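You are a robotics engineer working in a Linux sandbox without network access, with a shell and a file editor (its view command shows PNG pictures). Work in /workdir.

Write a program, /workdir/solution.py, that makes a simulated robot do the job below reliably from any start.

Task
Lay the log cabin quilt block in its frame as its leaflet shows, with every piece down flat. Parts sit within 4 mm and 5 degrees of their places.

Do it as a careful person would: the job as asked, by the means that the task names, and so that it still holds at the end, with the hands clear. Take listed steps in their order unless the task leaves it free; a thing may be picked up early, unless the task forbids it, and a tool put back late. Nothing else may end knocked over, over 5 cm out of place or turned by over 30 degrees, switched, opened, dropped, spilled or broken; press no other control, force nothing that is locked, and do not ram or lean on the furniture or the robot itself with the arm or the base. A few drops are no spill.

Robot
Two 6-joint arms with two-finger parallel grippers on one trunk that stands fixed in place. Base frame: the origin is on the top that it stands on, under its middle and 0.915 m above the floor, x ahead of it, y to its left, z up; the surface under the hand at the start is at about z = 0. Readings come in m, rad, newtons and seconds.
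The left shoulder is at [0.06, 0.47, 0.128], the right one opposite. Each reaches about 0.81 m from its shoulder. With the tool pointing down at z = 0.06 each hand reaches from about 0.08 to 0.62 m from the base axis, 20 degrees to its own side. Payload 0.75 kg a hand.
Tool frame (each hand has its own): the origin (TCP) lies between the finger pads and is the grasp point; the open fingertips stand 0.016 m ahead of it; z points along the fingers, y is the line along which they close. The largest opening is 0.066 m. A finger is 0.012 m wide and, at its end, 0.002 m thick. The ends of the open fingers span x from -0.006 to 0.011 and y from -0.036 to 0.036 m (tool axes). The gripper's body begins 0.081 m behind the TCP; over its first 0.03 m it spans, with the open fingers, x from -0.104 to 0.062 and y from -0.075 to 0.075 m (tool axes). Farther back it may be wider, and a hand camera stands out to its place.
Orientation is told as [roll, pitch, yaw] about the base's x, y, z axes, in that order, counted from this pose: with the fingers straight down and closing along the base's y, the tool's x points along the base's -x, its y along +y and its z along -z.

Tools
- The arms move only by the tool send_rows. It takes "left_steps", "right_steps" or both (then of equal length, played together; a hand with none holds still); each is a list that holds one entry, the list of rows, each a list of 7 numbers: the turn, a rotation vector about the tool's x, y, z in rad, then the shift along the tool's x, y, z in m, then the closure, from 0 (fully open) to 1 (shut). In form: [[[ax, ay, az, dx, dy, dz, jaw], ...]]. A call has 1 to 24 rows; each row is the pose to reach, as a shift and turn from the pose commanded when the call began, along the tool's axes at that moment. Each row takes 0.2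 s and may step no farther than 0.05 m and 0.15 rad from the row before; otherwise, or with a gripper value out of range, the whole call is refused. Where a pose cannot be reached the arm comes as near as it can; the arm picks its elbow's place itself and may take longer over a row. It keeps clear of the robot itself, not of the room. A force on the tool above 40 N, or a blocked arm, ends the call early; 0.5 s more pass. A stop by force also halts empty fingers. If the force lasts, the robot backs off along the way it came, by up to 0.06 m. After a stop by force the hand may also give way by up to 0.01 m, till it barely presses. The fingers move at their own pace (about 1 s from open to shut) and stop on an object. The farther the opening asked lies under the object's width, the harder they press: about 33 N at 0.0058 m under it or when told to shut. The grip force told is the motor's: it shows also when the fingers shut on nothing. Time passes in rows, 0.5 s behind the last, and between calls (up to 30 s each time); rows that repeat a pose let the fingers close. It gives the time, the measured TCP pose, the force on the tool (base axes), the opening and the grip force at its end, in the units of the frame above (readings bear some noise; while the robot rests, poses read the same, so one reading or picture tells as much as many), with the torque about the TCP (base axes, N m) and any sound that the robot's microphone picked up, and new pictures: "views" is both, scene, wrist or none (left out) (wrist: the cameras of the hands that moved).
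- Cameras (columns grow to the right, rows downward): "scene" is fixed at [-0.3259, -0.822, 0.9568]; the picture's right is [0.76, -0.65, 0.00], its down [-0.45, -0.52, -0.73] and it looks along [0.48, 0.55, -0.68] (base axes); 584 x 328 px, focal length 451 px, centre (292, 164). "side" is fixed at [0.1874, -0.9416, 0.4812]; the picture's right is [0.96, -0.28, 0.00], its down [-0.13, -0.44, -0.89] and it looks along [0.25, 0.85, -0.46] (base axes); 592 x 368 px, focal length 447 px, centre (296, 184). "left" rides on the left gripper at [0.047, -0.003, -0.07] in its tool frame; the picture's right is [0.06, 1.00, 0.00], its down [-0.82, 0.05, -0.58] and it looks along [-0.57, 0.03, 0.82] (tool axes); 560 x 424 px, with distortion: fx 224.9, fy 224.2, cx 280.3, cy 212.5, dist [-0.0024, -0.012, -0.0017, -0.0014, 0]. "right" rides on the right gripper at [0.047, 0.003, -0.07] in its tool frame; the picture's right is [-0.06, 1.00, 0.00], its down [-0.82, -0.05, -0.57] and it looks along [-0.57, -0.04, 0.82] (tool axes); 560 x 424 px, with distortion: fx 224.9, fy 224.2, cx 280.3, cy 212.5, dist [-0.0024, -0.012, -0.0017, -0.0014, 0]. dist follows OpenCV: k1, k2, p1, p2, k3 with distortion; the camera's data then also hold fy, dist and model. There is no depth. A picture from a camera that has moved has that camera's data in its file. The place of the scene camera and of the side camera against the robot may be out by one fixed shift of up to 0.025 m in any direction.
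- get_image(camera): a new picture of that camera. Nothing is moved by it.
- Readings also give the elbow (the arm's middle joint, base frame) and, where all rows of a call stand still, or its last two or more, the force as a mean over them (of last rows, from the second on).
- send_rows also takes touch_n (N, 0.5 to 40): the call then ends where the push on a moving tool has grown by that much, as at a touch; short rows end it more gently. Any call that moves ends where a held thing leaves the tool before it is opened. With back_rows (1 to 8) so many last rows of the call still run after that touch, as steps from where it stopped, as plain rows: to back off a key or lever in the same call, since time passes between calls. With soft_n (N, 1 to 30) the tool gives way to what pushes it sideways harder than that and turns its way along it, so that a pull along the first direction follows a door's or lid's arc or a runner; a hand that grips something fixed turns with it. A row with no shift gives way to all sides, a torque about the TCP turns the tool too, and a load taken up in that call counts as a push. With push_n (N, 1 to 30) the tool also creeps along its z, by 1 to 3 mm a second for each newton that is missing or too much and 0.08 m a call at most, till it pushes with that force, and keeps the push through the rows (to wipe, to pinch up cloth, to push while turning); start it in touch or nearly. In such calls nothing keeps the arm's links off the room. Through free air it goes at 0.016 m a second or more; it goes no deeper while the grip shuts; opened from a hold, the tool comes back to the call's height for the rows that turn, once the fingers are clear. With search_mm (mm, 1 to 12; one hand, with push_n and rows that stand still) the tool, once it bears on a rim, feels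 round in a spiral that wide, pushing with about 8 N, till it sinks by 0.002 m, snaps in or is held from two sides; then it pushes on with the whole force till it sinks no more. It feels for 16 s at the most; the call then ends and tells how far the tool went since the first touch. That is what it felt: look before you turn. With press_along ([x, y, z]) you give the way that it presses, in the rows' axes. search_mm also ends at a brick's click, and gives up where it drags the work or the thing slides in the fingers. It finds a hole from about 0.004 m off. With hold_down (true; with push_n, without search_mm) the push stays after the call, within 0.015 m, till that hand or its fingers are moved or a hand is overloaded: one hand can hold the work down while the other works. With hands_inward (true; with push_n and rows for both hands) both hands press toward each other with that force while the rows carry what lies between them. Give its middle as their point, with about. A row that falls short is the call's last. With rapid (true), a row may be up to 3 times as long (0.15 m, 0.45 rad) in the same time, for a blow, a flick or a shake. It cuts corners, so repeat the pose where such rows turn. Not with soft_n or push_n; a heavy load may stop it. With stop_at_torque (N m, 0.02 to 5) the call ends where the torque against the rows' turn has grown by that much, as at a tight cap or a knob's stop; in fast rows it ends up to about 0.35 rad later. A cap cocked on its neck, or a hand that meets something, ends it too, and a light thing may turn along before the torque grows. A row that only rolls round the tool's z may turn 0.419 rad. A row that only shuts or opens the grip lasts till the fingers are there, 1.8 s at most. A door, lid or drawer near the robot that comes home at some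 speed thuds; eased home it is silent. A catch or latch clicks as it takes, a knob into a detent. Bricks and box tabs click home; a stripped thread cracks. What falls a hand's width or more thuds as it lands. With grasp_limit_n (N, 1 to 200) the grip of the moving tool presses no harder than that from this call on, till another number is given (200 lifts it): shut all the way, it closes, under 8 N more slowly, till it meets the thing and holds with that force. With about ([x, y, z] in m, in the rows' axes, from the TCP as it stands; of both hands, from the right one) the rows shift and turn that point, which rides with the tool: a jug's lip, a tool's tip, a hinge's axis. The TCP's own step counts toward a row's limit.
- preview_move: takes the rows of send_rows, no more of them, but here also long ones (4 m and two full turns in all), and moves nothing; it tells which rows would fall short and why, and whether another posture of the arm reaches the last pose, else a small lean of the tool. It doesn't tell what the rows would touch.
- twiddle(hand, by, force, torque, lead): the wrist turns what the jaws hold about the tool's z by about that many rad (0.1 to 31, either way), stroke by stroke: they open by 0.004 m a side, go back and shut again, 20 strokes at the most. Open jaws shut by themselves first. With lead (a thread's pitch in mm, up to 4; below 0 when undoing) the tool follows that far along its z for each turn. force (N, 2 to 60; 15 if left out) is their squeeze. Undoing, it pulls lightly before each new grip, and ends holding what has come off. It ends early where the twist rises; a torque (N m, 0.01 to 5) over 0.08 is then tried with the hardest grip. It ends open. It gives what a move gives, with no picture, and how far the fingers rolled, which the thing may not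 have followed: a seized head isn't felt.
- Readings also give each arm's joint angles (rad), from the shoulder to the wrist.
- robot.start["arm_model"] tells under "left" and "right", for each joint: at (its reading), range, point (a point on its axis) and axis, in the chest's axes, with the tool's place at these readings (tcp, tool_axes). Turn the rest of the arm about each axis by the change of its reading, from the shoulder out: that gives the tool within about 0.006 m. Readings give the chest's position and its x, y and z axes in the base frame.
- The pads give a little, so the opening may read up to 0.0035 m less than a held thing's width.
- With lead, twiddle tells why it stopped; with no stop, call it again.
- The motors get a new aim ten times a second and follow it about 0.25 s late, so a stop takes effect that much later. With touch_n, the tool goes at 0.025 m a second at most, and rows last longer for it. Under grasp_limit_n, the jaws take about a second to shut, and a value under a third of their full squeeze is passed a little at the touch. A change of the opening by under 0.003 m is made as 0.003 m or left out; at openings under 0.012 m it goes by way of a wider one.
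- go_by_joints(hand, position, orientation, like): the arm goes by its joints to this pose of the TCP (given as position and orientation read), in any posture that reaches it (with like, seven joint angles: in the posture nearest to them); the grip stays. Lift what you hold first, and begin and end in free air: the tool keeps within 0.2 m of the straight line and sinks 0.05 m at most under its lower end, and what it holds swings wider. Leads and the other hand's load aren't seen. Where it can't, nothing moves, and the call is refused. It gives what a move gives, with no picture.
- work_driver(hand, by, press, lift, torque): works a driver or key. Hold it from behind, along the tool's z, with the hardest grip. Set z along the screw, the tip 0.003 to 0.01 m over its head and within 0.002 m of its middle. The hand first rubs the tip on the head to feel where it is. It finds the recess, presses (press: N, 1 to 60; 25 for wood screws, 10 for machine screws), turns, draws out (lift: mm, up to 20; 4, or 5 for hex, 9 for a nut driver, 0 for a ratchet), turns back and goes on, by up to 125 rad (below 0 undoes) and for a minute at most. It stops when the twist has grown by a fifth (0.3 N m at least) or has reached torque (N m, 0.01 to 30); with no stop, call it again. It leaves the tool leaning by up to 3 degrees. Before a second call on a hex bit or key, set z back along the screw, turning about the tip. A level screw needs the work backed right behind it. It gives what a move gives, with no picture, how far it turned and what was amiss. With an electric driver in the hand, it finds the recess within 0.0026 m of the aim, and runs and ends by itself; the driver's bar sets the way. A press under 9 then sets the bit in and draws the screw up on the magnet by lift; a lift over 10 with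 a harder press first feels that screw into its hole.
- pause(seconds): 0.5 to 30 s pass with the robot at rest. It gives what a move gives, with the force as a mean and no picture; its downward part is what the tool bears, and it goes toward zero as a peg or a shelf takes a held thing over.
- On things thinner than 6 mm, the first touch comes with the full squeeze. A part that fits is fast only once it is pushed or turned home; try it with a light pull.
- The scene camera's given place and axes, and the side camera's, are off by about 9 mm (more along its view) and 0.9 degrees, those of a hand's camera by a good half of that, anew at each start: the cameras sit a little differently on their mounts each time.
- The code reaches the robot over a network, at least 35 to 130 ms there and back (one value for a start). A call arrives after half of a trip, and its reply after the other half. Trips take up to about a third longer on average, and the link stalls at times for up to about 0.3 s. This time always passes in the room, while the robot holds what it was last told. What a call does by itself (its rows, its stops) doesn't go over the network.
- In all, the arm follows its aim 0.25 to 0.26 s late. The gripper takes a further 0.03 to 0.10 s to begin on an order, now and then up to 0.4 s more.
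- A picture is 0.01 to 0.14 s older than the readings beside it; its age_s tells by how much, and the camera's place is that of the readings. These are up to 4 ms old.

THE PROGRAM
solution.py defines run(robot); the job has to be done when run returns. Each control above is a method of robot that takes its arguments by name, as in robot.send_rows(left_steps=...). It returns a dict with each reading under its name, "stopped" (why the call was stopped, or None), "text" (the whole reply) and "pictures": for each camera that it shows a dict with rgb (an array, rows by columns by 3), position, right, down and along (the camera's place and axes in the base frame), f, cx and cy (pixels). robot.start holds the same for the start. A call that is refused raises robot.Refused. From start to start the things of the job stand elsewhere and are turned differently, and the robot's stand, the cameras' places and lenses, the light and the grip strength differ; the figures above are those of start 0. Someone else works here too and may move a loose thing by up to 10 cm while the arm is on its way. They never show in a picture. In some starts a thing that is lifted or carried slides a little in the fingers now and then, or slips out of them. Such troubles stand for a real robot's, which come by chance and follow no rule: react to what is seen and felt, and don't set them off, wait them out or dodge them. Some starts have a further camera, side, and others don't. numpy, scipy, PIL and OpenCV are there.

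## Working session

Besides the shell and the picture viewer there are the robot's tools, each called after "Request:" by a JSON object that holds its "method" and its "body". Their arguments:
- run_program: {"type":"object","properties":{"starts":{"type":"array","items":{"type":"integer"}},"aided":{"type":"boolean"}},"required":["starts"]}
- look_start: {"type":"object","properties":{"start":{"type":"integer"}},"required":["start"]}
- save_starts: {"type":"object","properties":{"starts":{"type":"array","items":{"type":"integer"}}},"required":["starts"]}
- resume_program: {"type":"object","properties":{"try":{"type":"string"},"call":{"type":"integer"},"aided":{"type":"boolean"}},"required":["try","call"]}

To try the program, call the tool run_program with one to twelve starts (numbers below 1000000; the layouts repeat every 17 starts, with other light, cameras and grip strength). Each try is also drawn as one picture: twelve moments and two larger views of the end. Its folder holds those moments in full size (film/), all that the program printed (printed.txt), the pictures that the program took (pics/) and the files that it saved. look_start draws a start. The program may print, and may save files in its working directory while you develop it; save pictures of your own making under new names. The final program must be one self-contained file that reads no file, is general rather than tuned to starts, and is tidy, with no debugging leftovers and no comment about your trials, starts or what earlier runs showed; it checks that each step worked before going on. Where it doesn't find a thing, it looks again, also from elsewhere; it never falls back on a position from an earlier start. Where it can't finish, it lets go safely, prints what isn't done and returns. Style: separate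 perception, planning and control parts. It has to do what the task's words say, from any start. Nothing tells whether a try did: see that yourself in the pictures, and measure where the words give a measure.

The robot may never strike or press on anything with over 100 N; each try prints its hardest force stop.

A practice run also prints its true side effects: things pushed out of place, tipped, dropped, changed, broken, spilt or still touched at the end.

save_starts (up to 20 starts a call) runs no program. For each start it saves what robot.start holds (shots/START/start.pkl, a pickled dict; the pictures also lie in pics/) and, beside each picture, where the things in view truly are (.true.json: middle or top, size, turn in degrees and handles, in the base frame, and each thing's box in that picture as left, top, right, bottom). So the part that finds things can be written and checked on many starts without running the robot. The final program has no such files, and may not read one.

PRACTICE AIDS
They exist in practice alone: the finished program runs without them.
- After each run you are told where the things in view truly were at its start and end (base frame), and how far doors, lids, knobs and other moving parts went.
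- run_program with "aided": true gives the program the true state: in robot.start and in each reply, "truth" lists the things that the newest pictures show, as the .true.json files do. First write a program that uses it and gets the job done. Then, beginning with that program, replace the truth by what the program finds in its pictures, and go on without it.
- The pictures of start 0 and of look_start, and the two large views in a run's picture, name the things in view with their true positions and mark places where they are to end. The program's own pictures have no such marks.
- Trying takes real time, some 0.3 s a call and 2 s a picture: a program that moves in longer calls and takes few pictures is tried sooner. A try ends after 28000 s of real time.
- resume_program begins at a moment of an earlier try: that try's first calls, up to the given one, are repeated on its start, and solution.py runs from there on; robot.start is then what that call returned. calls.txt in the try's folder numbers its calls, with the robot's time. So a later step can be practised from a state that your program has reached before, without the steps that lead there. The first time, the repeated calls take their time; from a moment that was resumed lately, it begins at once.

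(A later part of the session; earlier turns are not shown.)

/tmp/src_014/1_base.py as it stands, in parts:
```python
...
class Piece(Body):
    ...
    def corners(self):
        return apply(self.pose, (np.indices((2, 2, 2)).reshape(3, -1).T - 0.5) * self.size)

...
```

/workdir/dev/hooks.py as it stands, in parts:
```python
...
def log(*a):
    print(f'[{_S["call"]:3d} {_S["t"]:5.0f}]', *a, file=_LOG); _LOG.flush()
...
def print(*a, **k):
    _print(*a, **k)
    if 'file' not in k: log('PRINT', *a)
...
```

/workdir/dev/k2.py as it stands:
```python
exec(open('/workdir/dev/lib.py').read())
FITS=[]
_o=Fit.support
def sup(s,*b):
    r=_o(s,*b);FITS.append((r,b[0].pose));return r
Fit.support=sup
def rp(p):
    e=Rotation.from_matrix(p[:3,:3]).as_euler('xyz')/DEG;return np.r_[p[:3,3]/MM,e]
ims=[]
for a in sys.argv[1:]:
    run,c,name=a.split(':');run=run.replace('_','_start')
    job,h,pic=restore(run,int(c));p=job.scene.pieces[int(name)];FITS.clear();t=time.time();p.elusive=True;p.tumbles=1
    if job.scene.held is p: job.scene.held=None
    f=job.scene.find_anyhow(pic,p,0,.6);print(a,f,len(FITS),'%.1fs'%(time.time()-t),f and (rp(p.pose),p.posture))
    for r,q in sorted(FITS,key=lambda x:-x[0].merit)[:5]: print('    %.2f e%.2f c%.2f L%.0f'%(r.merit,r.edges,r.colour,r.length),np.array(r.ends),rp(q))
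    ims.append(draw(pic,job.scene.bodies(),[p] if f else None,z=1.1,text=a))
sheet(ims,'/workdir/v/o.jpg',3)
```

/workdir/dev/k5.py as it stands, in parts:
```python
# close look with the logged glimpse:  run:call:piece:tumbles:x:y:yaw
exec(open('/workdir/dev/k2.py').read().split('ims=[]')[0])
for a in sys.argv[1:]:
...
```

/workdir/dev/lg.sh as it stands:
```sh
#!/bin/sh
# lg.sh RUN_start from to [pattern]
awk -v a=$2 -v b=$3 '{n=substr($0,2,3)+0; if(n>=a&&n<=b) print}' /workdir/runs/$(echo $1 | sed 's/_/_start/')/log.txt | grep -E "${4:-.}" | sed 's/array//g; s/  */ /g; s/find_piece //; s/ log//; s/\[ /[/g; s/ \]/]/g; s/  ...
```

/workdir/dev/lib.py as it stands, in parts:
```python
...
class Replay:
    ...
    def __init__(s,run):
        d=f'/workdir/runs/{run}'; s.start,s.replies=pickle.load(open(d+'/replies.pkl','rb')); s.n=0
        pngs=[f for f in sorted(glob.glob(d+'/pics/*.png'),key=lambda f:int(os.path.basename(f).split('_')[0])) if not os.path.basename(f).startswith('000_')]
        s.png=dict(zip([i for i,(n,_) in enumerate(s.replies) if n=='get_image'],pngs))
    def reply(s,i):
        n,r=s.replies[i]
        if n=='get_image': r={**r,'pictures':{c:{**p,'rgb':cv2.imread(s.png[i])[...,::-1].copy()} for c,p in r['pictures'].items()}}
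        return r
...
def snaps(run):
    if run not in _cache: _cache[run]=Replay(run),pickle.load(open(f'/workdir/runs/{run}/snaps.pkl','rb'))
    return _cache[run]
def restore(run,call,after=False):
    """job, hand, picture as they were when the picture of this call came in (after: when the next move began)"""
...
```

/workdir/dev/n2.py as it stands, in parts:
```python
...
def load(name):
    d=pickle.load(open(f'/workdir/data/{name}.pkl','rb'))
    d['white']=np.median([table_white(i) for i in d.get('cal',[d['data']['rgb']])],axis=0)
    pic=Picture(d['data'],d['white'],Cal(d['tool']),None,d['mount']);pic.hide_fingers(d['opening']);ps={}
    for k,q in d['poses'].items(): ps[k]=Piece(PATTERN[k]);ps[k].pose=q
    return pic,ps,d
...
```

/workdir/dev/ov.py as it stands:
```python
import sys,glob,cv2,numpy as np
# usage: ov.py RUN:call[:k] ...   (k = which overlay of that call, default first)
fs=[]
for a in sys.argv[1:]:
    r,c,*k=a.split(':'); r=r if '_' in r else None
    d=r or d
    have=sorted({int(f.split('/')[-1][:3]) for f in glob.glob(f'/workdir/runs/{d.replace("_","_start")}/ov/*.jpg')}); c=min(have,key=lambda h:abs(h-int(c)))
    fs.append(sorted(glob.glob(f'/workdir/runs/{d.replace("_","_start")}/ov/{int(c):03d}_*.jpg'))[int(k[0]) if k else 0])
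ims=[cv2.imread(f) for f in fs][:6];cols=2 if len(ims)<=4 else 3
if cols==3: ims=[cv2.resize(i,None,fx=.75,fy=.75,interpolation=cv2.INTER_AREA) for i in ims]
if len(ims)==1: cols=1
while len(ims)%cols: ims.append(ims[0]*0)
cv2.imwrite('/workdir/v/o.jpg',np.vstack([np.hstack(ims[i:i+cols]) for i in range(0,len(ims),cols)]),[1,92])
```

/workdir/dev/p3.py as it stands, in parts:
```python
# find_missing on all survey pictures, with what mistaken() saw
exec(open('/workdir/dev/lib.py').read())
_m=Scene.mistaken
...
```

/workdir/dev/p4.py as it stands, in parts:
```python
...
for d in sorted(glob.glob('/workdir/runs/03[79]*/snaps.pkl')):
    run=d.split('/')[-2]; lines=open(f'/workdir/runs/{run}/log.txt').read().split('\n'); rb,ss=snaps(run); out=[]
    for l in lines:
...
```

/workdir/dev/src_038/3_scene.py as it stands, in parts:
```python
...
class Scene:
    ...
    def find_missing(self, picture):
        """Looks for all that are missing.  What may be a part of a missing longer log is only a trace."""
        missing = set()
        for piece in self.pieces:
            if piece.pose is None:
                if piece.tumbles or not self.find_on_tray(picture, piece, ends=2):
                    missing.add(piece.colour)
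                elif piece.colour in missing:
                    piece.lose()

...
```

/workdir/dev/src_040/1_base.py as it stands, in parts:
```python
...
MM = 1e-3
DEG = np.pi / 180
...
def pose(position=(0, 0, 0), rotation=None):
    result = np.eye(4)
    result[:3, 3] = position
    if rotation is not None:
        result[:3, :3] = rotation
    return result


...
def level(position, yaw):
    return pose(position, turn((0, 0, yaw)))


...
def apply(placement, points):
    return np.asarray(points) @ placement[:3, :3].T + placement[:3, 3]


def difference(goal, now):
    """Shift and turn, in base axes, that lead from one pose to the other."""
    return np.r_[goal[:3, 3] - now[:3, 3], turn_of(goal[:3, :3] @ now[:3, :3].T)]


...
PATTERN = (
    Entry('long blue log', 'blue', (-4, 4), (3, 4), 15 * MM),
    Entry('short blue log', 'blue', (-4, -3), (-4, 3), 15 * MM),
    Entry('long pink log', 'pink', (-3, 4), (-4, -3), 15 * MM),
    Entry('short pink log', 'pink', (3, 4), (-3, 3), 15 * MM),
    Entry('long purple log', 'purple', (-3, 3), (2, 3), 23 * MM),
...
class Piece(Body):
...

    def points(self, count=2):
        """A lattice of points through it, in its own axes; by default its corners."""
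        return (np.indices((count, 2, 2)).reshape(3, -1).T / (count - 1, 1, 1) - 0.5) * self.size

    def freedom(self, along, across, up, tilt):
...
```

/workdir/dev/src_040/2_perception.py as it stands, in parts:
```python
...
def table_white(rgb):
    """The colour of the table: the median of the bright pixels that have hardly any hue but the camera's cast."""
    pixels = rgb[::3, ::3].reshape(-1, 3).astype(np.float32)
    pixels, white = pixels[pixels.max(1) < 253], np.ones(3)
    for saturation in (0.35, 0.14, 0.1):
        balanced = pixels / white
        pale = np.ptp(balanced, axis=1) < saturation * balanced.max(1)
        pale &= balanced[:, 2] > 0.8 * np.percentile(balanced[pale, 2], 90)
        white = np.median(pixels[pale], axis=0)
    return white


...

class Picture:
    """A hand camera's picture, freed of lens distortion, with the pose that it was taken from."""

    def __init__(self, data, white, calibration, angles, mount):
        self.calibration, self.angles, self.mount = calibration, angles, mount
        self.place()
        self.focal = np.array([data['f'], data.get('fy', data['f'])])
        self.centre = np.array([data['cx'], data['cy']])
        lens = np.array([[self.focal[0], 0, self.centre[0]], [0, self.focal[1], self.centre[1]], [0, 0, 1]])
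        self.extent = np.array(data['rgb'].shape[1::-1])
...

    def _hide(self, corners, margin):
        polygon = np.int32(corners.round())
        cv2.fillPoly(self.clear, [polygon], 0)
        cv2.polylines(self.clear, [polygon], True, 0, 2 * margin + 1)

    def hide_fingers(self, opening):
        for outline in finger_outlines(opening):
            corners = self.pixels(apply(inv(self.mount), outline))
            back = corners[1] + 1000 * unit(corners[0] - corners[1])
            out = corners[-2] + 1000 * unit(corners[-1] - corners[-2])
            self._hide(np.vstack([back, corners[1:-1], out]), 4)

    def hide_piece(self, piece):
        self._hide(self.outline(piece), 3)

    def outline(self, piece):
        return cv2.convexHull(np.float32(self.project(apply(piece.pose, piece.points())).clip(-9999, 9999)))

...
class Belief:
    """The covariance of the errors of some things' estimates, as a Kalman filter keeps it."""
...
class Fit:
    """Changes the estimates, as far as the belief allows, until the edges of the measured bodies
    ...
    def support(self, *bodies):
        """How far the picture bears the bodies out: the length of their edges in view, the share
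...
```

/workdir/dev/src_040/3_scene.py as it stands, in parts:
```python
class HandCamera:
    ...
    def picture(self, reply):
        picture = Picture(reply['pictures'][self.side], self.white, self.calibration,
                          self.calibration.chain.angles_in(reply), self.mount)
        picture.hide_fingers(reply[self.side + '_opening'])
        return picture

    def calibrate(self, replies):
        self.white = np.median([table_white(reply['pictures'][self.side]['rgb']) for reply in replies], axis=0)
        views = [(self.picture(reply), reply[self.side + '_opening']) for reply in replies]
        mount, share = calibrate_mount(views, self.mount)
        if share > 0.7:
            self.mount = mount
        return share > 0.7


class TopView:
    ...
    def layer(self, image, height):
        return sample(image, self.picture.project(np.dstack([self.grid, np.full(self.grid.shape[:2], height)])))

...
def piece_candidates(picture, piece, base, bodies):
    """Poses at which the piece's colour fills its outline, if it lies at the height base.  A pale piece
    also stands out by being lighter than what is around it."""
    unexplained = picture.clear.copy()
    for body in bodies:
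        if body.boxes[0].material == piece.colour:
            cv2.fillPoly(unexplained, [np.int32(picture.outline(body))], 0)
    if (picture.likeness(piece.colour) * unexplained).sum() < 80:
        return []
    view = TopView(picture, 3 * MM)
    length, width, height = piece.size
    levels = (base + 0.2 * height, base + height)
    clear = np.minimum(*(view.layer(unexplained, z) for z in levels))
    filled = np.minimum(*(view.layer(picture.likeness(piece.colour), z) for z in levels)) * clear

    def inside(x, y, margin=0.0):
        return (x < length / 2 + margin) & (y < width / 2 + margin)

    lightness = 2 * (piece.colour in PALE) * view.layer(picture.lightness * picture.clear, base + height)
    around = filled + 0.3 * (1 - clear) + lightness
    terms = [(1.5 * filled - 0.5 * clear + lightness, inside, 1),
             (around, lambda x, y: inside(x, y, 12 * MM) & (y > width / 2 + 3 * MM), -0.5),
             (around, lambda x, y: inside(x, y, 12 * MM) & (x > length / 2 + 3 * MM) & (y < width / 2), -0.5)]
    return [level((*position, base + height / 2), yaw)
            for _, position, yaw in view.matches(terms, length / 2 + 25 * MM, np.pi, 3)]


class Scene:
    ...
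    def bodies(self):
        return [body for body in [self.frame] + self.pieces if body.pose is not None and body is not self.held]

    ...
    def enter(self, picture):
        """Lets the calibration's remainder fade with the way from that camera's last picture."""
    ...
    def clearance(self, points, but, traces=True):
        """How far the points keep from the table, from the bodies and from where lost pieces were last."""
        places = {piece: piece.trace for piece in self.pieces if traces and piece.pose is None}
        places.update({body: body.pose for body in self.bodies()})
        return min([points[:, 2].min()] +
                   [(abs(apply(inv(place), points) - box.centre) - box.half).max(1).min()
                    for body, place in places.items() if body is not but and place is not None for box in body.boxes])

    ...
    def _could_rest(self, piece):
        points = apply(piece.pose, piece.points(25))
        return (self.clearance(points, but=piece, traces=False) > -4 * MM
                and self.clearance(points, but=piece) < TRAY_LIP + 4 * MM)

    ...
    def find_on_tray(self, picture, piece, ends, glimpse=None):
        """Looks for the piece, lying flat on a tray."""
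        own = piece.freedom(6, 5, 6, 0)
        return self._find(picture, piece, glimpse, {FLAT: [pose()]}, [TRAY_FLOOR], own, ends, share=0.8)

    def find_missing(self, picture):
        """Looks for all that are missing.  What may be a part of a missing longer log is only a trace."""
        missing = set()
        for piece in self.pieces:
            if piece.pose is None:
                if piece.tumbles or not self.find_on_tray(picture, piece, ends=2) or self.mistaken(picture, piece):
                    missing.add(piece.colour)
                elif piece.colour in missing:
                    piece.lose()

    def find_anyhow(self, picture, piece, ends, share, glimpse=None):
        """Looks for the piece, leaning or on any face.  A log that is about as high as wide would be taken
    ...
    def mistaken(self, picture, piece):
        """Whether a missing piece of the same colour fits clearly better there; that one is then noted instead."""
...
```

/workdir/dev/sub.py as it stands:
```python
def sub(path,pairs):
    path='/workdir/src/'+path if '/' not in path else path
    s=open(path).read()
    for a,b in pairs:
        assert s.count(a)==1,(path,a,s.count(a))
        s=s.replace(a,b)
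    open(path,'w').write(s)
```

```bash
cd /workdir; export OMP_NUM_THREADS=1; W=190 dev/lg.sh 040_325 133 200 | head -70; python3 dev/ov.py 040_325:19:-1 :98:-1 :100:-1 :136:-1 :138:-1 :140:-1
```

```text
[133 245] held [0.84] [-0.1 -0.1 4.8 -0. -0.2 -0.1] 
[133 245] follow frame True L229 e0.89 c0.98 ends[0.75] rel [-0.1 0.1 -0. -0. 0. -0.1] chi 0.2 at [214.7 -118.4 0.] 1.9
[133 245] MISFIT along -0.0 outward [0.1 0.3] up [0.4 0.3]
[133 245] LET_GO
[134 246] CHECK right long pink
[135 249] move r [167.7 -208.5 97.] 2 miss [1.5 1.2 -0. 0.4 -0. 0.2] calls 1 op 36.3
[136 249] follow frame True L1546 e0.96 c0.98 ends[1.0, 1.0] rel [0.2 -0.1 0.4 0.1 0. -0.] chi 1.1 at [214.5 -118.1 0.] 1.9
[136 249] print long pink top [0.89] [0.1 0.1 -0.4 -0.3 0.3 0.1]
[136 249] MISFIT along -0.2 outward [0.2 0.1] up [-0.4 -0.7]
[136 249] SEARCH short pink
[137 252] move r [240. -370. 300.] 0 miss [0.9 -0.3 0.2 -0. 0.1 0.] calls 1 op 66.0
[138 252] find_anyhow e0 short pink 1.0115449806649222 (([236.5, -213.6, 36.3]), ([0.3, 0.9, 2.1]), 'frame', '', 0)
[139 259] move r [186.8 -215.4 109.8] 2 miss [-0.3 0.4 1. -0.1 0. 0.] calls 1 op 66.0
[140 259] follow frame True L1863 e0.95 c0.99 ends[1.0, 1.0] rel [0.1 0.3 0.4 0. 0. 0.] chi 1.2 at [214.5 -118.3 0.] 1.9
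[140 259] find_on_tray e1 short pink 0 0
[140 259] find_anyhow e1 short pink 1.39769679711192 (([240.7, -205.9, 23.]), ([-0.8, -1.1, 2.1]), 'frame', '', 0)
[140 259] MISFIT along -88.5 outward [9.8 -139.6] up [0.9 -1.9]
[140 259] PICK right short pink
[141 265] move r [190.9 -207.7 96.5] 2 miss [0.5 -0.5 -0.3 -0.1 0.2 -0.] calls 1 op 40.9
[142 265] follow frame True L1727 e0.93 c0.99 ends[1.0, 0.98] rel [-0. 0. -0. -0. 0. 0.] chi 0.5 at [214.5 -118.3 0.] 1.9
[142 265] print short pink top [0.89] [0.3 -0.1 -0.2 0.3 0.1 0.1]
[143 268] move r [240.5 -205.7 56.3] 2 miss [-0.8 0.3 -0.1 -0.1 0.1 0.] calls 1 op 40.9
[144 268] follow frame True L785 e0.97 c0.98 ends[1.0, 0.88] rel [-0.1 -0.2 0. 0. 0. -0.] chi 0.6 at [214.5 -118.2 0.] 1.9
[144 268] print short pink top [0.89] [-0.8 0.1 0.8 -0.1 0.2 0.1]
[144 268] REACH_DOWN right short pink
[145 270] move r [240.1 -205.5 50.5] 2 miss [0.5 0.1 1.3 0.2 -0. 0.1] calls 1 op 40.9
[146 272] move r [240.2 -205.6 40.5] 2 miss [0.5 -0.8 0.6 -0.1 -0.1 0.2] calls 1 op 40.9
[148 276] move r [240.7 -205.9 87.9] 2 miss [0.1 -0.7 -1.5 -0.1 0.1 0.1] calls 1 op 23.2
[148 276] INSERT right short pink
[149 281] move r [300.8 -176.7 91.6] 92 miss [-0.6 -0.3 -1. -0.3 0.1 -0.1] calls 1 op 23.2
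[150 281] held [0.83] [0.1 -0. 5.7 -0.1 -0.5 -0.3] 
[150 281] follow frame True L1735 e0.79 c0.61 ends[0.99, 1.0] rel [-0.1 0.9 0.2 0.2 -0. 0.] chi 1.3 at [214.3 -118.7 0.] 1.9
[151 284] move r [298.6 -117.7 65.3] 92 miss [-0.2 -1.1 -0.1 -0.1 0.1 0.1] calls 1 op 23.2
[152 284] held [0.83] [0.1 -0.1 5.7 -0.3 -0.7 -0.3] 
[152 284] follow frame True L316 e0.92 c0.99 ends[0.93] rel [-0. -0.1 -0.3 -0. -0. -0.] chi 0.8 at [214.4 -118.6 0.] 1.9
[153 288] move r [298.5 -113.9 51.3] 92 miss [1.3 -2.2 -0.1 -0.4 -0. -0.] calls 1 op 23.2
[154 288] held [0.83] [0.1 -0.1 5.6 -0.2 -0.8 -0.2] 
[154 288] follow frame True L339 e0.90 c0.94 ends[0.94] rel [-0.2 -0.1 -0. -0. 0. -0.] chi 0.4 at [214.6 -118.5 0.] 1.9
[154 288] MISFIT along -0.8 outward [-3.1 -3.] up [9.5 10.3]
[155 290] move r [298.7 -113.8 42.4] 92 miss [0.1 -2.5 -0.4 -0.3 0.2 -0.1] calls 1 op 23.2
[155 290] PUSH_OUT right short pink
[155 290] LET_GO
[158 293] held [0.84] [-0.6 -0.2 5.1 -0.1 -1.4 -0.] 
[158 293] follow frame True L356 e0.90 c0.93 ends[0.93] rel [0. -0.3 -0. -0. 0. -0.] chi 0.4 at [214.6 -118.3 0.] 1.9
[158 293] MISFIT along -1.1 outward [-3.6 -3.5] up [1. 0.]
[159 295] move r [304. -114.2 41.8] 92 miss [-1.6 -1.2 0.3 -0.4 0.4 0.1] calls 1 op 23.2
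[160 295] held [0.84] [-0.5 -0. 4.8 -0.2 -2.3 0.1] 
[160 295] follow frame True L375 e0.90 c0.94 ends[0.98, 0.88] rel [-0. 0.1 0. -0. -0. 0.1] chi 0.2 at [214.6 -118.3 0.] 1.8
[160 295] MISFIT along -1.0 outward [-1. -0.1] up [0.7 -0.8]
[161 297] move r [304.7 -114.1 42.2] 92 miss [-1.9 -1. -0.1 -0.2 0.2 0.1] calls 1 op 23.2
[162 297] held [0.84] [-0.5 -0. 4.8 -0.3 -3.1 0.1] 
[162 297] follow frame True L375 e0.93 c0.94 ends[0.97, 0.75] rel [-0.1 0. -0. -0. 0. 0.] chi 0.3 at [214.7 -118.2 0.] 1.8
[162 297] MISFIT along -0.9 outward [-0.4 0.1] up [0.7 -0.9]
[162 297] LET_GO
[163 299] CHECK right short pink
[164 301] move r [304.5 -166.2 97.] 92 miss [1.1 0.9 0.4 -0.1 -0.1 0.1] calls 1 op 36.3
[165 301] follow frame True L1802 e0.78 c0.68 ends[1.0, 0.97] rel [-0.1 0.3 0.3 0.1 -0. -0.] chi 1.8 at [214.7 -118.4 0.] 1.8
[165 301] print short pink top [0.88] [0.6 -0.2 -0.7 -0.2 -1. -0.]
[165 301] MISFIT along -0.3 outward [-0.1 -0.] up [0.6 -2.1]
[165 301] PICK right long purple
[166 306] move r [318.5 -503.3 90.1] 11 miss [-0.4 -0.1 -0.1 -0.2 0. -0.2] calls 1 op 40.3
[167 306] follow long purple True L447 e0.96 c0.99 ends[1.0, 1.0] rel [0.1 -2.3 -2.2 0. 0. -0.1] chi 1.0 at [366.8 -491.2 14.7] 11.5
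[168 308] move r [366.8 -491.2 52.2] 11 miss [0.3 -0.1 0.1 -0. 0. 0.1] calls 1 op 40.3
[169 308] print long purple top [0.02, 0.2] None
[169 308] follow long purple False L534 e0.40 c0.42 ends[0.0] rel [0.8 0.1 0.8 -0. -0. 0.] chi 1.8 at [366.1 -491.4 14.2] 11.5
[169 308] PRINT Mishap: the long purple is not where it was.
[169 308] SEARCH long purple
[170 312] move r [336.8 -491.2 180.] 0 miss [0.1 0.7 -0. -0. 0.1 -0.1] calls 1 op 66.0
[171 312] find_anyhow e0 long purple 1.4897350062729073 (([340.3, -477.1, 16.6]), ([-4.8, 2.3, 11.]), 1)
[172 318] move r [291.5 -486.6 94.1] 11 miss [1.1 -0.2 2. -0. -0.1 -0.1] calls 1 op 66.0
```

View /workdir/v/o.jpg

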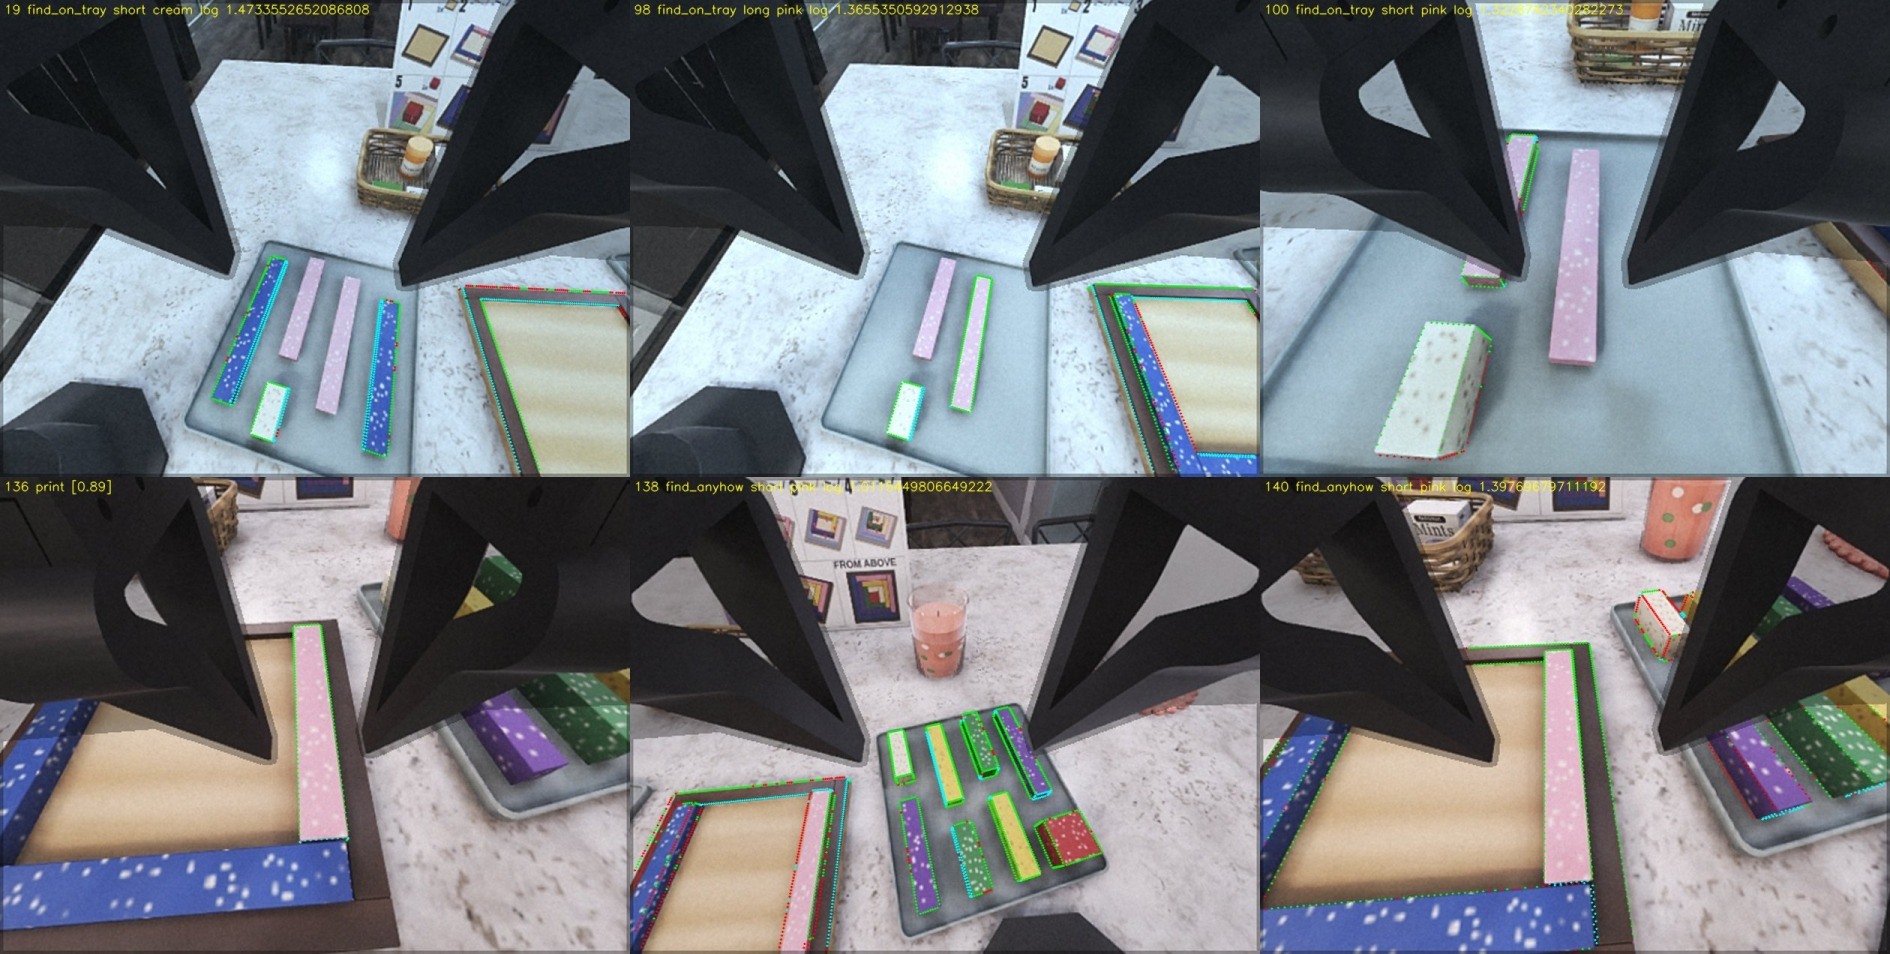

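```bash
cd /workdir; export OMP_NUM_THREADS=1; sleep 200; cat /tmp/snap_a.txt; ls runs/040_start325/pics | head -20; cat > dev/p5.py <<'EOF'
exec(open('/workdir/dev/lib.py').read())
rb=Replay('040_start325')
idx=[i for i,(n,r) in enumerate(rb.replies) if n=='get_image' and 'left' in r['pictures']]
for i in idx[:8]+[97,99]:
    rgb=rb.reply(i)['pictures']['left']['rgb']; print(i+1,table_white(rgb))
rgb=rb.reply(18)['pictures']['left']['rgb']
cv2.imwrite('/workdir/v/o.png',cv2.resize(rgb[::-1,::-1,::-1],None,fx=2,fy=2))
EOF
python3 dev/p5.py
```

```text
040_start325 480 480 346
000_left.json
000_left.png
000_right.json
000_right.png
000_scene.json
000_scene.png
000_side.json
000_side.png
006_right.json
006_right.png
008_right.json
008_right.png
011_right.json
011_right.png
013_right.json
013_right.png
016_left.json
016_left.png
018_left.json
018_left.png
13 [225. 234. 221.]
15 [197. 219. 236.]
17 [203. 224. 240.]
19 [192. 213. 229.]
21 [196. 217. 232.]
23 [173. 193. 208.]
29 [195. 214. 229.]
31 [195. 214. 229.]
98 [196. 218. 234.]
100 [187. 206. 220.]
```

```bash
cd /workdir; export OMP_NUM_THREADS=1; cat > dev/p6.py <<'EOF'
exec(open('/workdir/dev/lib.py').read())
seen=set(); rows=[]
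for d in sorted(glob.glob('/workdir/runs/0[34]*_start*'),reverse=True):
    s=int(d.split('start')[1])
    if s in seen: continue
    for side in ('right','left'):
        fs=sorted(glob.glob(f'{d}/pics/*_{side}.png'),key=lambda f:int(os.path.basename(f).split('_')[0]))[:5]
        if len(fs)<5: continue
        seen.add(s)
        w=np.array([table_white(cv2.imread(f)[...,::-1]) for f in fs]); rows.append((s,side,w,fs))
pickle.dump(rows,open('/workdir/dev/p6.pkl','wb'))
print(len(rows))
err=[]
for s,side,w,fs in rows:
    c=np.log(w[:,[0,2]]/w[:,[1]]); ref=np.median(c,0); e=abs(c-ref).max(1); err.append(e)
    if e.max()>.02: print(s,side,e.round(3),ref.round(3))
print(np.percentile(err,[50,90,99],axis=0))
EOF
python3 dev/p6.py
```

```text
88
325 left [0.006 0.13  0.002 0.005 0.   ] [-0.104  0.072]
322 left [0.028 0.005 0.004 0.032 0.005] [-0.009  0.017]
308 right [0.    0.021 0.005 0.006 0.004] [ 0.025 -0.013]
209 left [0.017 0.    0.004 0.004 0.022] [ 0.018 -0.005]
201 right [0.024 0.002 0.019 0.009 0.   ] [ 0.046 -0.005]
[[0.004 0.004 0.003 0.003 0.004]
 [0.008 0.009 0.006 0.008 0.008]
 [0.024 0.035 0.017 0.016 0.012]]
```

```bash
cd /workdir; export OMP_NUM_THREADS=1; cat > dev/p7.py <<'EOF'
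exec(open('/workdir/dev/lib.py').read())
rows=pickle.load(open('/workdir/dev/p6.pkl','rb'))
def new(rgb,q=80):
    pixels = rgb[::3, ::3].reshape(-1, 3).astype(np.float32)
    pixels, white = pixels[pixels.max(1) < 253], np.ones(3)
    for saturation, share in ((0.35, q), (0.14,50), (0.1,50)):
        balanced = pixels / white
        pale = np.ptp(balanced, axis=1) < saturation * balanced.max(1)
        pale &= balanced[:, 2] > 0.8 * np.percentile(balanced[pale, 2], 90)
        white = np.percentile(pixels[pale], (100-share,50,share), axis=0).diagonal()
    return white
def new2(rgb):
    pixels = rgb[::3, ::3].reshape(-1, 3).astype(np.float32)
    pixels, white = pixels[pixels.max(1) < 253], np.ones(3)
    for saturation in (0.35, 0.14, 0.1):
        balanced = pixels / white
        pale = np.ptp(balanced, axis=1) < saturation * balanced.max(1)
        pale &= balanced[:, 2] > 0.8 * np.percentile(balanced[pale, 2], 90)
        warmth = pixels[:, 0] / (pixels[:, 2] + 1)
        pale &= warmth < 1.1 * np.percentile(warmth[pale], 25)
        white = np.median(pixels[pale], axis=0)
    return white
ch=lambda w: np.log(w[[0,2]]/w[1])
res={}
for s,side,w,fs in rows:
    ref=np.median([ch(x) for x in w],0)
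    ims=[cv2.imread(f)[...,::-1] for f in fs[:3]]
    for cast in (None,(-.11,.075),(-.15,.1),(.1,-.1)):
        g=np.ones(3) if cast is None else np.exp(np.r_[cast[0]-ref[0],0,cast[1]-ref[1]])
        g=g/g.max() if cast else g
        t=ref if cast is None else np.array(cast)
        for name,f in (('old',table_white),('new2',new2)):
            e=[]
            for im in ims:
                x=np.where(im.max(2,keepdims=True)>=253,255,im*g)
                e.append(ch(f(x))-t)
            res.setdefault((cast,name),[]).append(np.r_[abs(np.array(e)).max(1),abs(np.median(e,0)).max()])
for k,v in res.items():
    v=np.array(v); print(k,'fail>0.04',(v>.04).sum(0),'median',np.median(v,0).round(4),'max',v.max(0).round(3))
EOF
python3 dev/p7.py
```

```text
(None, 'old') fail>0.04 [0 1 0 0] median [0.004 0.004 0.003 0.001] max [0.028 0.13  0.019 0.019]
(None, 'new2') fail>0.04 [0 0 0 0] median [0.004 0.004 0.003 0.002] max [0.033 0.031 0.028 0.028]
((-0.11, 0.075), 'old') fail>0.04 [0 1 0 0] median [0.004 0.004 0.003 0.001] max [0.028 0.13  0.019 0.019]
((-0.11, 0.075), 'new2') fail>0.04 [0 0 0 0] median [0.004 0.004 0.003 0.002] max [0.033 0.031 0.028 0.028]
((-0.15, 0.1), 'old') fail>0.04 [0 1 0 0] median [0.004 0.004 0.003 0.001] max [0.028 0.13  0.019 0.019]
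((-0.15, 0.1), 'new2') fail>0.04 [0 0 0 0] median [0.004 0.004 0.003 0.002] max [0.033 0.031 0.028 0.028]
((0.1, -0.1), 'old') fail>0.04 [0 0 0 0] median [0.004 0.004 0.002 0.001] max [0.028 0.022 0.019 0.019]
((0.1, -0.1), 'new2') fail>0.04 [0 0 0 0] median [0.004 0.004 0.003 0.002] max [0.033 0.031 0.028 0.028]
```

```bash
cd /workdir; export OMP_NUM_THREADS=1; cat > dev/p8.py <<'EOF'
src=open('/workdir/dev/p7.py').read().split("ch=lambda")[0]; exec(src)
d=[]
for s,side,w,fs in rows[::3]:
    white=np.median(w,0); run=os.path.dirname(fs[0])
    for f in sorted(glob.glob(f'{run}/*_{side}.png'))[5::4]:
        im=cv2.imread(f)[...,::-1]
        a,b=(np.clip(g(im).mean()/white.mean(),.85,1.15) for g in (table_white,new2)); d.append((b-a,a,f))
x=np.array([v[0] for v in d]); print(len(x),np.percentile(x,[0,1,5,50,95,99,100]).round(3))
for v in sorted(d)[:3]+sorted(d)[-3:]: print(v)
EOF
python3 dev/p8.py
```

```text
517 [-0.14  -0.029 -0.008  0.     0.012  0.039  0.182]
(np.float32(-0.14017344), np.float32(1.0), '/workdir/runs/037_start207/pics/264_right.png')
(np.float32(-0.0874812), np.float32(0.9396682), '/workdir/runs/040_start324/pics/041_left.png')
(np.float32(-0.044313133), np.float32(0.92466766), '/workdir/runs/038_start304/pics/046_left.png')
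(np.float32(0.049337268), np.float32(0.92488956), '/workdir/runs/038_start308/pics/093_right.png')
(np.float32(0.11473906), np.float32(0.85), '/workdir/runs/039_start319/pics/208_right.png')
(np.float32(0.18240058), np.float32(0.85), '/workdir/runs/038_start308/pics/187_right.png')
```

```bash
cd /workdir; export OMP_NUM_THREADS=1; cat > /tmp/ed.py <<'EOF'
exec(open('/workdir/dev/sub.py').read())
sub('2_perception.py',[
("""    \"\"\"The colour of the table: the median of the bright pixels that have hardly any hue but the camera's cast.\"\"\"
""","""    \"\"\"The colour of the table: the median of the bright pixels that have hardly any hue but the camera's
    cast, without the warmer ones, which show the frame's wood.\"\"\"
"""),
("""    pixels, white = pixels[pixels.max(1) < 253], np.ones(3)
""","""    pixels, white = pixels[pixels.max(1) < 253], np.ones(3)
    warmth = (pixels[:, 0] + 1) / (pixels[:, 2] + 1)
"""),
("""        white = np.median(pixels[pale], axis=0)
""","""        pale &= warmth < 1.1 * np.percentile(warmth[pale], 25)
        white = np.median(pixels[pale], axis=0)
"""),
])
sub('3_scene.py',[
("""        self.white = np.median([table_white(reply['pictures'][self.side]['rgb']) for reply in replies], axis=0)
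""","""        whites = [table_white(reply['pictures'][self.side]['rgb']) for reply in replies]
        self.white = np.median([self.white] + whites, axis=0)
"""),
("""        points = apply(piece.pose, piece.points(25))
        return (self.clearance(points, but=piece, traces=False) > -4 * MM
""","""        \"\"\"Neither its edges nor its axis run through another body, and it does not float.\"\"\"
        points = apply(piece.pose, np.r_[piece.points(25), piece.points(25) * (1, 0, 0)])
        return (self.clearance(points, but=piece, traces=False) > -4 * MM
"""),
("""                if piece.tumbles or not self.find_on_tray(picture, piece, ends=2) or self.mistaken(picture, piece):
""","""                if piece.tumbles or not self.find_on_tray(picture, piece, ends=2):
"""),
])
EOF
python3 /tmp/ed.py; awk 'length>120{print FILENAME": "FNR}' src/*.py
python3 dev/k5.py 040_325:140:3:0:236.5:-213.6:2.1; python3 dev/k9.py 040_325:19:2 040_325:19:3
cat > dev/p9.py <<'EOF'
# twin comparison at every first hover, the twin taken as missing
exec(open('/workdir/dev/k2.py').read().split('ims=[]')[0])
import re
names=[e.name for e in PATTERN]
for run in sys.argv[1:]:
    lines=open(f'/workdir/runs/{run}/log.txt').read().split('\n'); rb,ss=snaps(run); n=0; out=[]
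    for l in lines:
        m=re.match(r'\[\s*(\d+) .*\]\s+follow (long \w+ log) True',l)
        if not m or (int(m[1]),True) not in ss: continue
        c=int(m[1]); i=names.index(m[2])
        job,h,pic=restore(run,c,True); sc=job.scene; p=sc.pieces[i]; twin=sc.pieces[i^1]
        if p.pose is None or sc.held: continue
        own=Fit(Belief([p]),pic,sc.bodies(),[p]).support(p).merit
        g=p.pose; p.pose=None; twin.pose=None; n+=1
        r=sc.find_on_tray(pic,twin,2,g)
        if r and norm(difference(twin.pose,g)[:2])<.02: out.append((c,p.colour,round(float(own),2),round(float(r),2)))
    print(run,n,out,flush=True)
EOF
(python3 dev/p9.py 039_start300 039_start316 039_start317 037_start82 037_start200 037_start201 040_start325 > /tmp/a.txt 2>&1 &) ; python3 dev/p9.py 037_start20{2,3,4,5,6,7,9}; sleep 5; cat /tmp/a.txt
```

```text
frame True
040_325:140:3:0:236.5:-213.6:2.1 tray 0
   any 108 4.2s (array([ 234.469, -204.041,   28.511,   17.052,    1.152,    1.97 ]), (0, 1, 2))
      1.40 e1.00 c1.00 L53 [1.] [ 240.232 -206.831   12.232   -0.082  -11.827    2.95 ]
      1.40 e1.00 c1.00 L122 [1.] [ 240.713 -205.875   23.331   -0.912   -0.764    2.014]
040_325:19:2 [211.  226.5 228.5] [190.  213.5 230. ] 1.4999877183115669 3 0.4s (array([242.297, 184.4  ,  12.806,   0.   ,   0.   , -11.291]), (0, 1, 2))
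    1.50 e1.00 c1.00 L268 [1. 1.] [242.297 184.4    12.806   0.      0.    -11.291]
    1.29 e0.94 c0.82 L345 [0.    0.995] [298.489 233.965  15.952   0.      0.    -11.159]
040_325:19:3 [211.  226.5 228.5] [190.  213.5 230. ] 1.4993969151784616 3 0.4s (array([283.789, 237.248,  13.444,   0.   ,   0.   , -11.195]), (0, 1, 2))
    1.50 e1.00 c1.00 L311 [1. 1.] [283.789 237.248  13.444   0.      0.    -11.195]
    1.41 e0.99 c1.00 L240 [1.   0.25] [255.159 181.783  11.708   0.      0.    -11.319]
037_start202 3 []
037_start203 6 []
037_start204 6 []
037_start205 7 [(21, 'blue', 1.45, 1.39)]
037_start206 6 []
037_start207 6 []
037_start209 5 [(21, 'blue', 1.46, 1.41)]
039_start300 6 [(326, 'cream', 1.0, 1.45)]
039_start316 6 [(21, 'blue', 1.44, 1.36)]
039_start317 6 [(308, 'cream', 1.1, 1.49)]
037_start82 6 [(21, 'blue', 1.46, 1.4)]
037_start200 6 [(21, 'blue', 1.41, 1.38)]
037_start201 6 []
040_start325 6 []
```

```bash
cd /workdir; export OMP_NUM_THREADS=1; cat > /tmp/ed.py <<'EOF'
exec(open('/workdir/dev/sub.py').read())
sub('1_base.py',[
("""    def points(self, count=2):
        \"\"\"A lattice of points through it, in its own axes; by default its corners.\"\"\"
        return (np.indices((count, 2, 2)).reshape(3, -1).T / (count - 1, 1, 1) - 0.5) * self.size
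""","""    def points(self, along=2, across=2):
        \"\"\"A lattice of points through it, in its own axes; by default its corners.\"\"\"
        counts = np.array([along, across, across])
        return (np.indices(counts).reshape(3, -1).T / (counts - 1) - 0.5) * self.size
"""),
])
sub('3_scene.py',[
("""        \"\"\"Neither its edges nor its axis run through another body, and it does not float.\"\"\"
        points = apply(piece.pose, np.r_[piece.points(25), piece.points(25) * (1, 0, 0)])
""","""        \"\"\"It neither runs through another body nor floats.\"\"\"
        points = apply(piece.pose, piece.points(25, 5))
"""),
("""            cv2.fillPoly(unexplained, [np.int32(picture.outline(body))], 0)
""","""            blank(unexplained, picture.outline(body), 3)
"""),
("view.layer(picture.lightness * picture.clear, base + height)","view.layer(picture.lightness * unexplained, base + height)"),
])
sub('2_perception.py',[
("""    def _hide(self, corners, margin):
        polygon = np.int32(corners.round())
        cv2.fillPoly(self.clear, [polygon], 0)
        cv2.polylines(self.clear, [polygon], True, 0, 2 * margin + 1)

""",""),
("self._hide(np.vstack([back, corners[1:-1], out]), 4)","blank(self.clear, np.vstack([back, corners[1:-1], out]), 4)"),
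("self._hide(self.outline(piece), 3)","blank(self.clear, self.outline(piece), 3)"),
("""class Picture:
""","""def blank(mask, corners, margin):
    \"\"\"Sets the mask to 0 in a polygon and in a margin around it.\"\"\"
    polygon = np.int32(corners.round())
    cv2.fillPoly(mask, [polygon], 0)
    cv2.polylines(mask, [polygon], True, 0, 2 * margin + 1)


class Picture:
"""),
])
EOF
python3 /tmp/ed.py; awk 'length>120{print FILENAME": "FNR}' src/*.py
cat > dev/p10.py <<'EOF'
# the short piece, taken as missing, sought on its laid twin
exec(open('/workdir/dev/k2.py').read().split('ims=[]')[0])
import re
names=[e.name for e in PATTERN]
for run in sys.argv[1:]:
    lines=open(f'/workdir/runs/{run}/log.txt').read().split('\n'); rb,ss=snaps(run); n=0; out=[]
    for l in lines:
        m=re.match(r'\[\s*(\d+) .*\] CHECK \w+ (long \w+ log)',l)
        if not m: continue
        c=next(c for c,a in sorted(ss) if a and c>int(m[1])); i=names.index(m[2])
        job,h,pic=restore(run,c,True); sc=job.scene; p=sc.pieces[i]; twin=sc.pieces[i^1]
        if p.pose is None or sc.held or not p.laid: continue
        twin.pose=None; n+=1
        k=len(piece_candidates(pic,twin,.031,sc.bodies()))
        r=sc.find_anyhow(pic,twin,1,.8,p.pose)
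        if r: out.append((c,p.colour,k,round(float(r),2),rp(inv(p.pose)@twin.pose).round()))
    print(run,n,*out,sep='\n   ',flush=True)
EOF
python3 dev/k2.py 040_325:138:3 | head -3;  (python3 dev/p10.py 039_start300 039_start316 037_start82 040_start325 > /tmp/a.txt 2>&1 &) ; python3 dev/p10.py 037_start20{3,4,6,7}; sleep 10; cat /tmp/a.txt
```

```text
040_325:138:3 0 0 1.1s 0
037_start203
   6
037_start204
   6
037_start206
   6
037_start207
   6
039_start300
   5
039_start316
   6
037_start82
   6
040_start325
   6
```

```bash
cd /workdir; diff -r dev/src_040 src; awk 'length>120{print FILENAME": "FNR}' src/*.py; ps aux | grep -v grep | grep "dev/" | head
```

```text
diff -r dev/src_040/1_base.py src/1_base.py
236c236
<     def points(self, count=2):
---
>     def points(self, along=2, across=2):
238c238,239
<         return (np.indices((count, 2, 2)).reshape(3, -1).T / (count - 1, 1, 1) - 0.5) * self.size
---
>         counts = np.array([along, across, across])
>         return (np.indices(counts).reshape(3, -1).T / (counts - 1) - 0.5) * self.size
diff -r dev/src_040/2_perception.py src/2_perception.py
33c33,34
<     """The colour of the table: the median of the bright pixels that have hardly any hue but the camera's cast."""
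---
>     """The colour of the table: the median of the bright pixels that have hardly any hue but the camera's
>     cast, without the warmer ones, which show the frame's wood."""
35a37
>     warmth = (pixels[:, 0] + 1) / (pixels[:, 2] + 1)
39a42
>         pale &= warmth < 1.1 * np.percentile(warmth[pale], 25)
48a52,58
> def blank(mask, corners, margin):
>     """Sets the mask to 0 in a polygon and in a margin around it."""
>     polygon = np.int32(corners.round())
>     cv2.fillPoly(mask, [polygon], 0)
>     cv2.polylines(mask, [polygon], True, 0, 2 * margin + 1)
> 
> 
80,84d89
<     def _hide(self, corners, margin):
<         polygon = np.int32(corners.round())
<         cv2.fillPoly(self.clear, [polygon], 0)
<         cv2.polylines(self.clear, [polygon], True, 0, 2 * margin + 1)
< 
90c95
<             self._hide(np.vstack([back, corners[1:-1], out]), 4)
---
>             blank(self.clear, np.vstack([back, corners[1:-1], out]), 4)
93c98
<         self._hide(self.outline(piece), 3)
---
>         blank(self.clear, self.outline(piece), 3)
diff -r dev/src_040/3_scene.py src/3_scene.py
20c20,21
<         self.white = np.median([table_white(reply['pictures'][self.side]['rgb']) for reply in replies], axis=0)
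---
>         whites = [table_white(reply['pictures'][self.side]['rgb']) for reply in replies]
>         self.white = np.median([self.white] + whites, axis=0)
81c82
<             cv2.fillPoly(unexplained, [np.int32(picture.outline(body))], 0)
---
>             blank(unexplained, picture.outline(body), 3)
93c94
<     lightness = 2 * (piece.colour in PALE) * view.layer(picture.lightness * picture.clear, base + height)
---
>     lightness = 2 * (piece.colour in PALE) * view.layer(picture.lightness * unexplained, base + height)
253c254,255
<         points = apply(piece.pose, piece.points(25))
---
>         """It neither runs through another body nor floats."""
>         points = apply(piece.pose, piece.points(25, 5))
291c293
<                 if piece.tumbles or not self.find_on_tray(picture, piece, ends=2) or self.mistaken(picture, piece):
---
>                 if piece.tumbles or not self.find_on_tray(picture, piece, ends=2):
agent     2066  0.0  0.1   5864  4824 ?        Ss   07:59   0:00 bash /dev/fd/3
agent     6594  0.0  0.0   5864  3052 ?        S    13:18   0:00 bash /dev/fd/3
agent     6595  0.0  0.0   5604  2756 ?        S    13:18   0:00 bash /dev/fd/3
```

```bash
cd /workdir; export OMP_NUM_THREADS=1; cat > dev/p11.py <<'EOF'
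# every successful far look (e0) that led to a confirmed close look, redone with the present code
exec(open('/workdir/dev/k2.py').read().split('ims=[]')[0])
import re
names=[e.name for e in PATTERN]
num=lambda s:[float(x) for x in re.findall(r'-?\d+\.?\d*',s)]
for run in sys.argv[1:]:
    lines=open(f'/workdir/runs/{run}/log.txt').read().split('\n'); rb,ss=snaps(run); last=None
    for l in lines:
        m=re.match(r"\[\s*(\d+) .*find_anyhow \{'ends': (\d)\} ((?:long|short) \w+ log|red hearth square) (?:True|1\.\d+|0\.\d+) \(array\((\[.*?\])\), array\((\[.*?\])\).* (\d+)\)",l)
        if not m: continue
        c=int(m[1]); i=names.index(m[3]); pos=np.array(num(m[4])); eul=num(m[5])
        if m[2]=='0': last=(c,i,pos,eul); continue
        if last is None or last[1]!=i or c-last[0]>3: continue
        job,h,pic=restore(run,last[0]); sc=job.scene; sc.enter(pic); p=sc.pieces[i]; p.pose=None; p.tumbles=int(m[6])
        if sc.held is p: sc.held=None
        p.trace=None
        r0=sc.find_anyhow(pic,p,0,.6); d0=r0 and norm(p.pose[:2,3]/MM-pos[:2])
        job,h,pic=restore(run,c,True); sc=job.scene; p=sc.pieces[i]; p.pose=None; p.tumbles=int(m[6])
        r1=sc.find_anyhow(pic,p,1,.8,level(last[2]*MM,last[3][2]*DEG)); d1=r1 and norm(p.pose[:3,3]/MM-pos)
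        print(run,c,p.name,'far %.2f d%.0f close %.2f d%.1f'%(r0,d0,r1,d1),'' if r0 and r1 and d0<25 and d1<4 else '<<<<',flush=True)
EOF
(timeout 560 python3 dev/p11.py 037_start82 037_start200 037_start201 037_start202 037_start203 037_start204 > /tmp/a.txt 2>&1 &) ; timeout 560 python3 dev/p11.py 037_start20{5,6,7,9}; sleep 5; cat /tmp/a.txt
```

```text
037_start205 38 long blue log far 1.32 d44 close 1.32 d0.1 <<<<
037_start205 51 long blue log far 1.43 d1 close 1.46 d0.2 
037_start205 162 long pink log far 1.49 d0 close 1.49 d0.1 
037_start205 301 long yellow log far 1.49 d1 close 1.48 d0.0 
037_start205 421 short green log far 1.38 d1 close 1.41 d0.8 
037_start205 463 long cream log far 1.48 d0 close 1.48 d0.0 
037_start205 532 short cream log far 1.42 d1 close 1.48 d0.1 
037_start205 551 short cream log far 1.45 d0 close 1.39 d0.1 
037_start206 37 long blue log far 1.45 d1 close 1.45 d0.1 
037_start206 132 long pink log far 1.46 d2 close 1.49 d0.1 
037_start206 213 long purple log far 1.41 d2 close 1.34 d6.6 <<<<
037_start206 321 short yellow log far 1.49 d1 close 1.40 d0.2 
037_start206 378 long green log far 1.41 d1 close 1.35 d0.3 
037_start206 413 long green log far 1.35 d1 close 1.39 d0.1 
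037_start206 431 long green log far 1.44 d1 close 1.47 d0.3 
037_start206 446 long green log far 1.38 d1 close 1.38 d0.0 
037_start206 464 long green log far 1.43 d1 close 1.46 d0.0 
037_start206 482 long green log far 1.31 d1 close 1.31 d0.0 
037_start206 605 short cream log far 0.00 d0 close 1.48 d0.7 <<<<
037_start206 623 short cream log far 1.33 d11 close 1.48 d0.0 
037_start207 222 short purple log far 1.43 d0 close 1.43 d0.1 
037_start207 327 long green log far 1.44 d2 close 1.28 d0.6 
037_start207 389 short green log far 1.42 d2 close 1.38 d0.0 
037_start209 38 long blue log far 1.38 d5 close 1.34 d0.7 
037_start209 51 long blue log far 1.46 d2 close 1.47 d0.8 
037_start209 400 short green log far 1.41 d2 close 1.38 d0.1 
037_start82 219 short purple log far 1.40 d1 close 1.30 d4.6 <<<<
037_start82 239 short purple log far 1.48 d1 close 1.44 d0.1 
037_start82 257 short purple log far 1.37 d0 close 1.29 d0.2 
037_start82 371 long green log far 1.42 d0 close 1.45 d0.2 
037_start82 438 long cream log far 1.44 d0 close 1.43 d0.1 
037_start200 119 long pink log far 1.49 d1 close 1.48 d0.1 
037_start200 394 short cream log far 1.49 d1 close 1.44 d0.5 
037_start200 412 short cream log far 1.48 d0 close 1.39 d0.1 
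037_start201 116 long pink log far 1.49 d2 close 1.47 d0.2 
037_start201 222 long purple log far 1.45 d1 close 1.46 d0.3 
037_start201 263 short purple log far 1.22 d3 close 0.00 d0.0 <<<<
037_start201 281 short purple log far 1.48 d30 close 1.44 d0.0 <<<<
037_start201 300 short purple log far 1.33 d1 close 1.36 d0.1 
037_start201 318 short purple log far 1.47 d1 close 1.47 d0.1 
037_start201 409 long green log far 1.47 d1 close 1.45 d0.0 
037_start201 427 long green log far 1.39 d1 close 1.37 d0.0 
037_start202 75 short blue log far 1.44 d2 close 1.50 d0.0 
037_start202 118 long pink log far 1.45 d1 close 1.38 d0.0 
037_start202 140 long pink log far 1.50 d1 close 1.50 d0.1 
037_start202 238 long purple log far 1.28 d0 close 1.27 d0.0 
037_start202 259 long purple log far 1.45 d1 close 1.43 d0.1 
037_start202 277 long purple log far 1.36 d24 close 1.24 d0.1 
037_start202 299 long purple log far 1.45 d1 close 1.34 d0.0 
037_start202 323 long purple log far 1.37 d2 close 1.38 d5.7 <<<<
037_start203 400 short cream log far 1.16 d3 close 1.21 d2.0 
037_start204 83 short blue log far 1.43 d1 close 1.46 d2.2 
037_start204 142 long pink log far 1.49 d1 close 1.49 d0.1 
```

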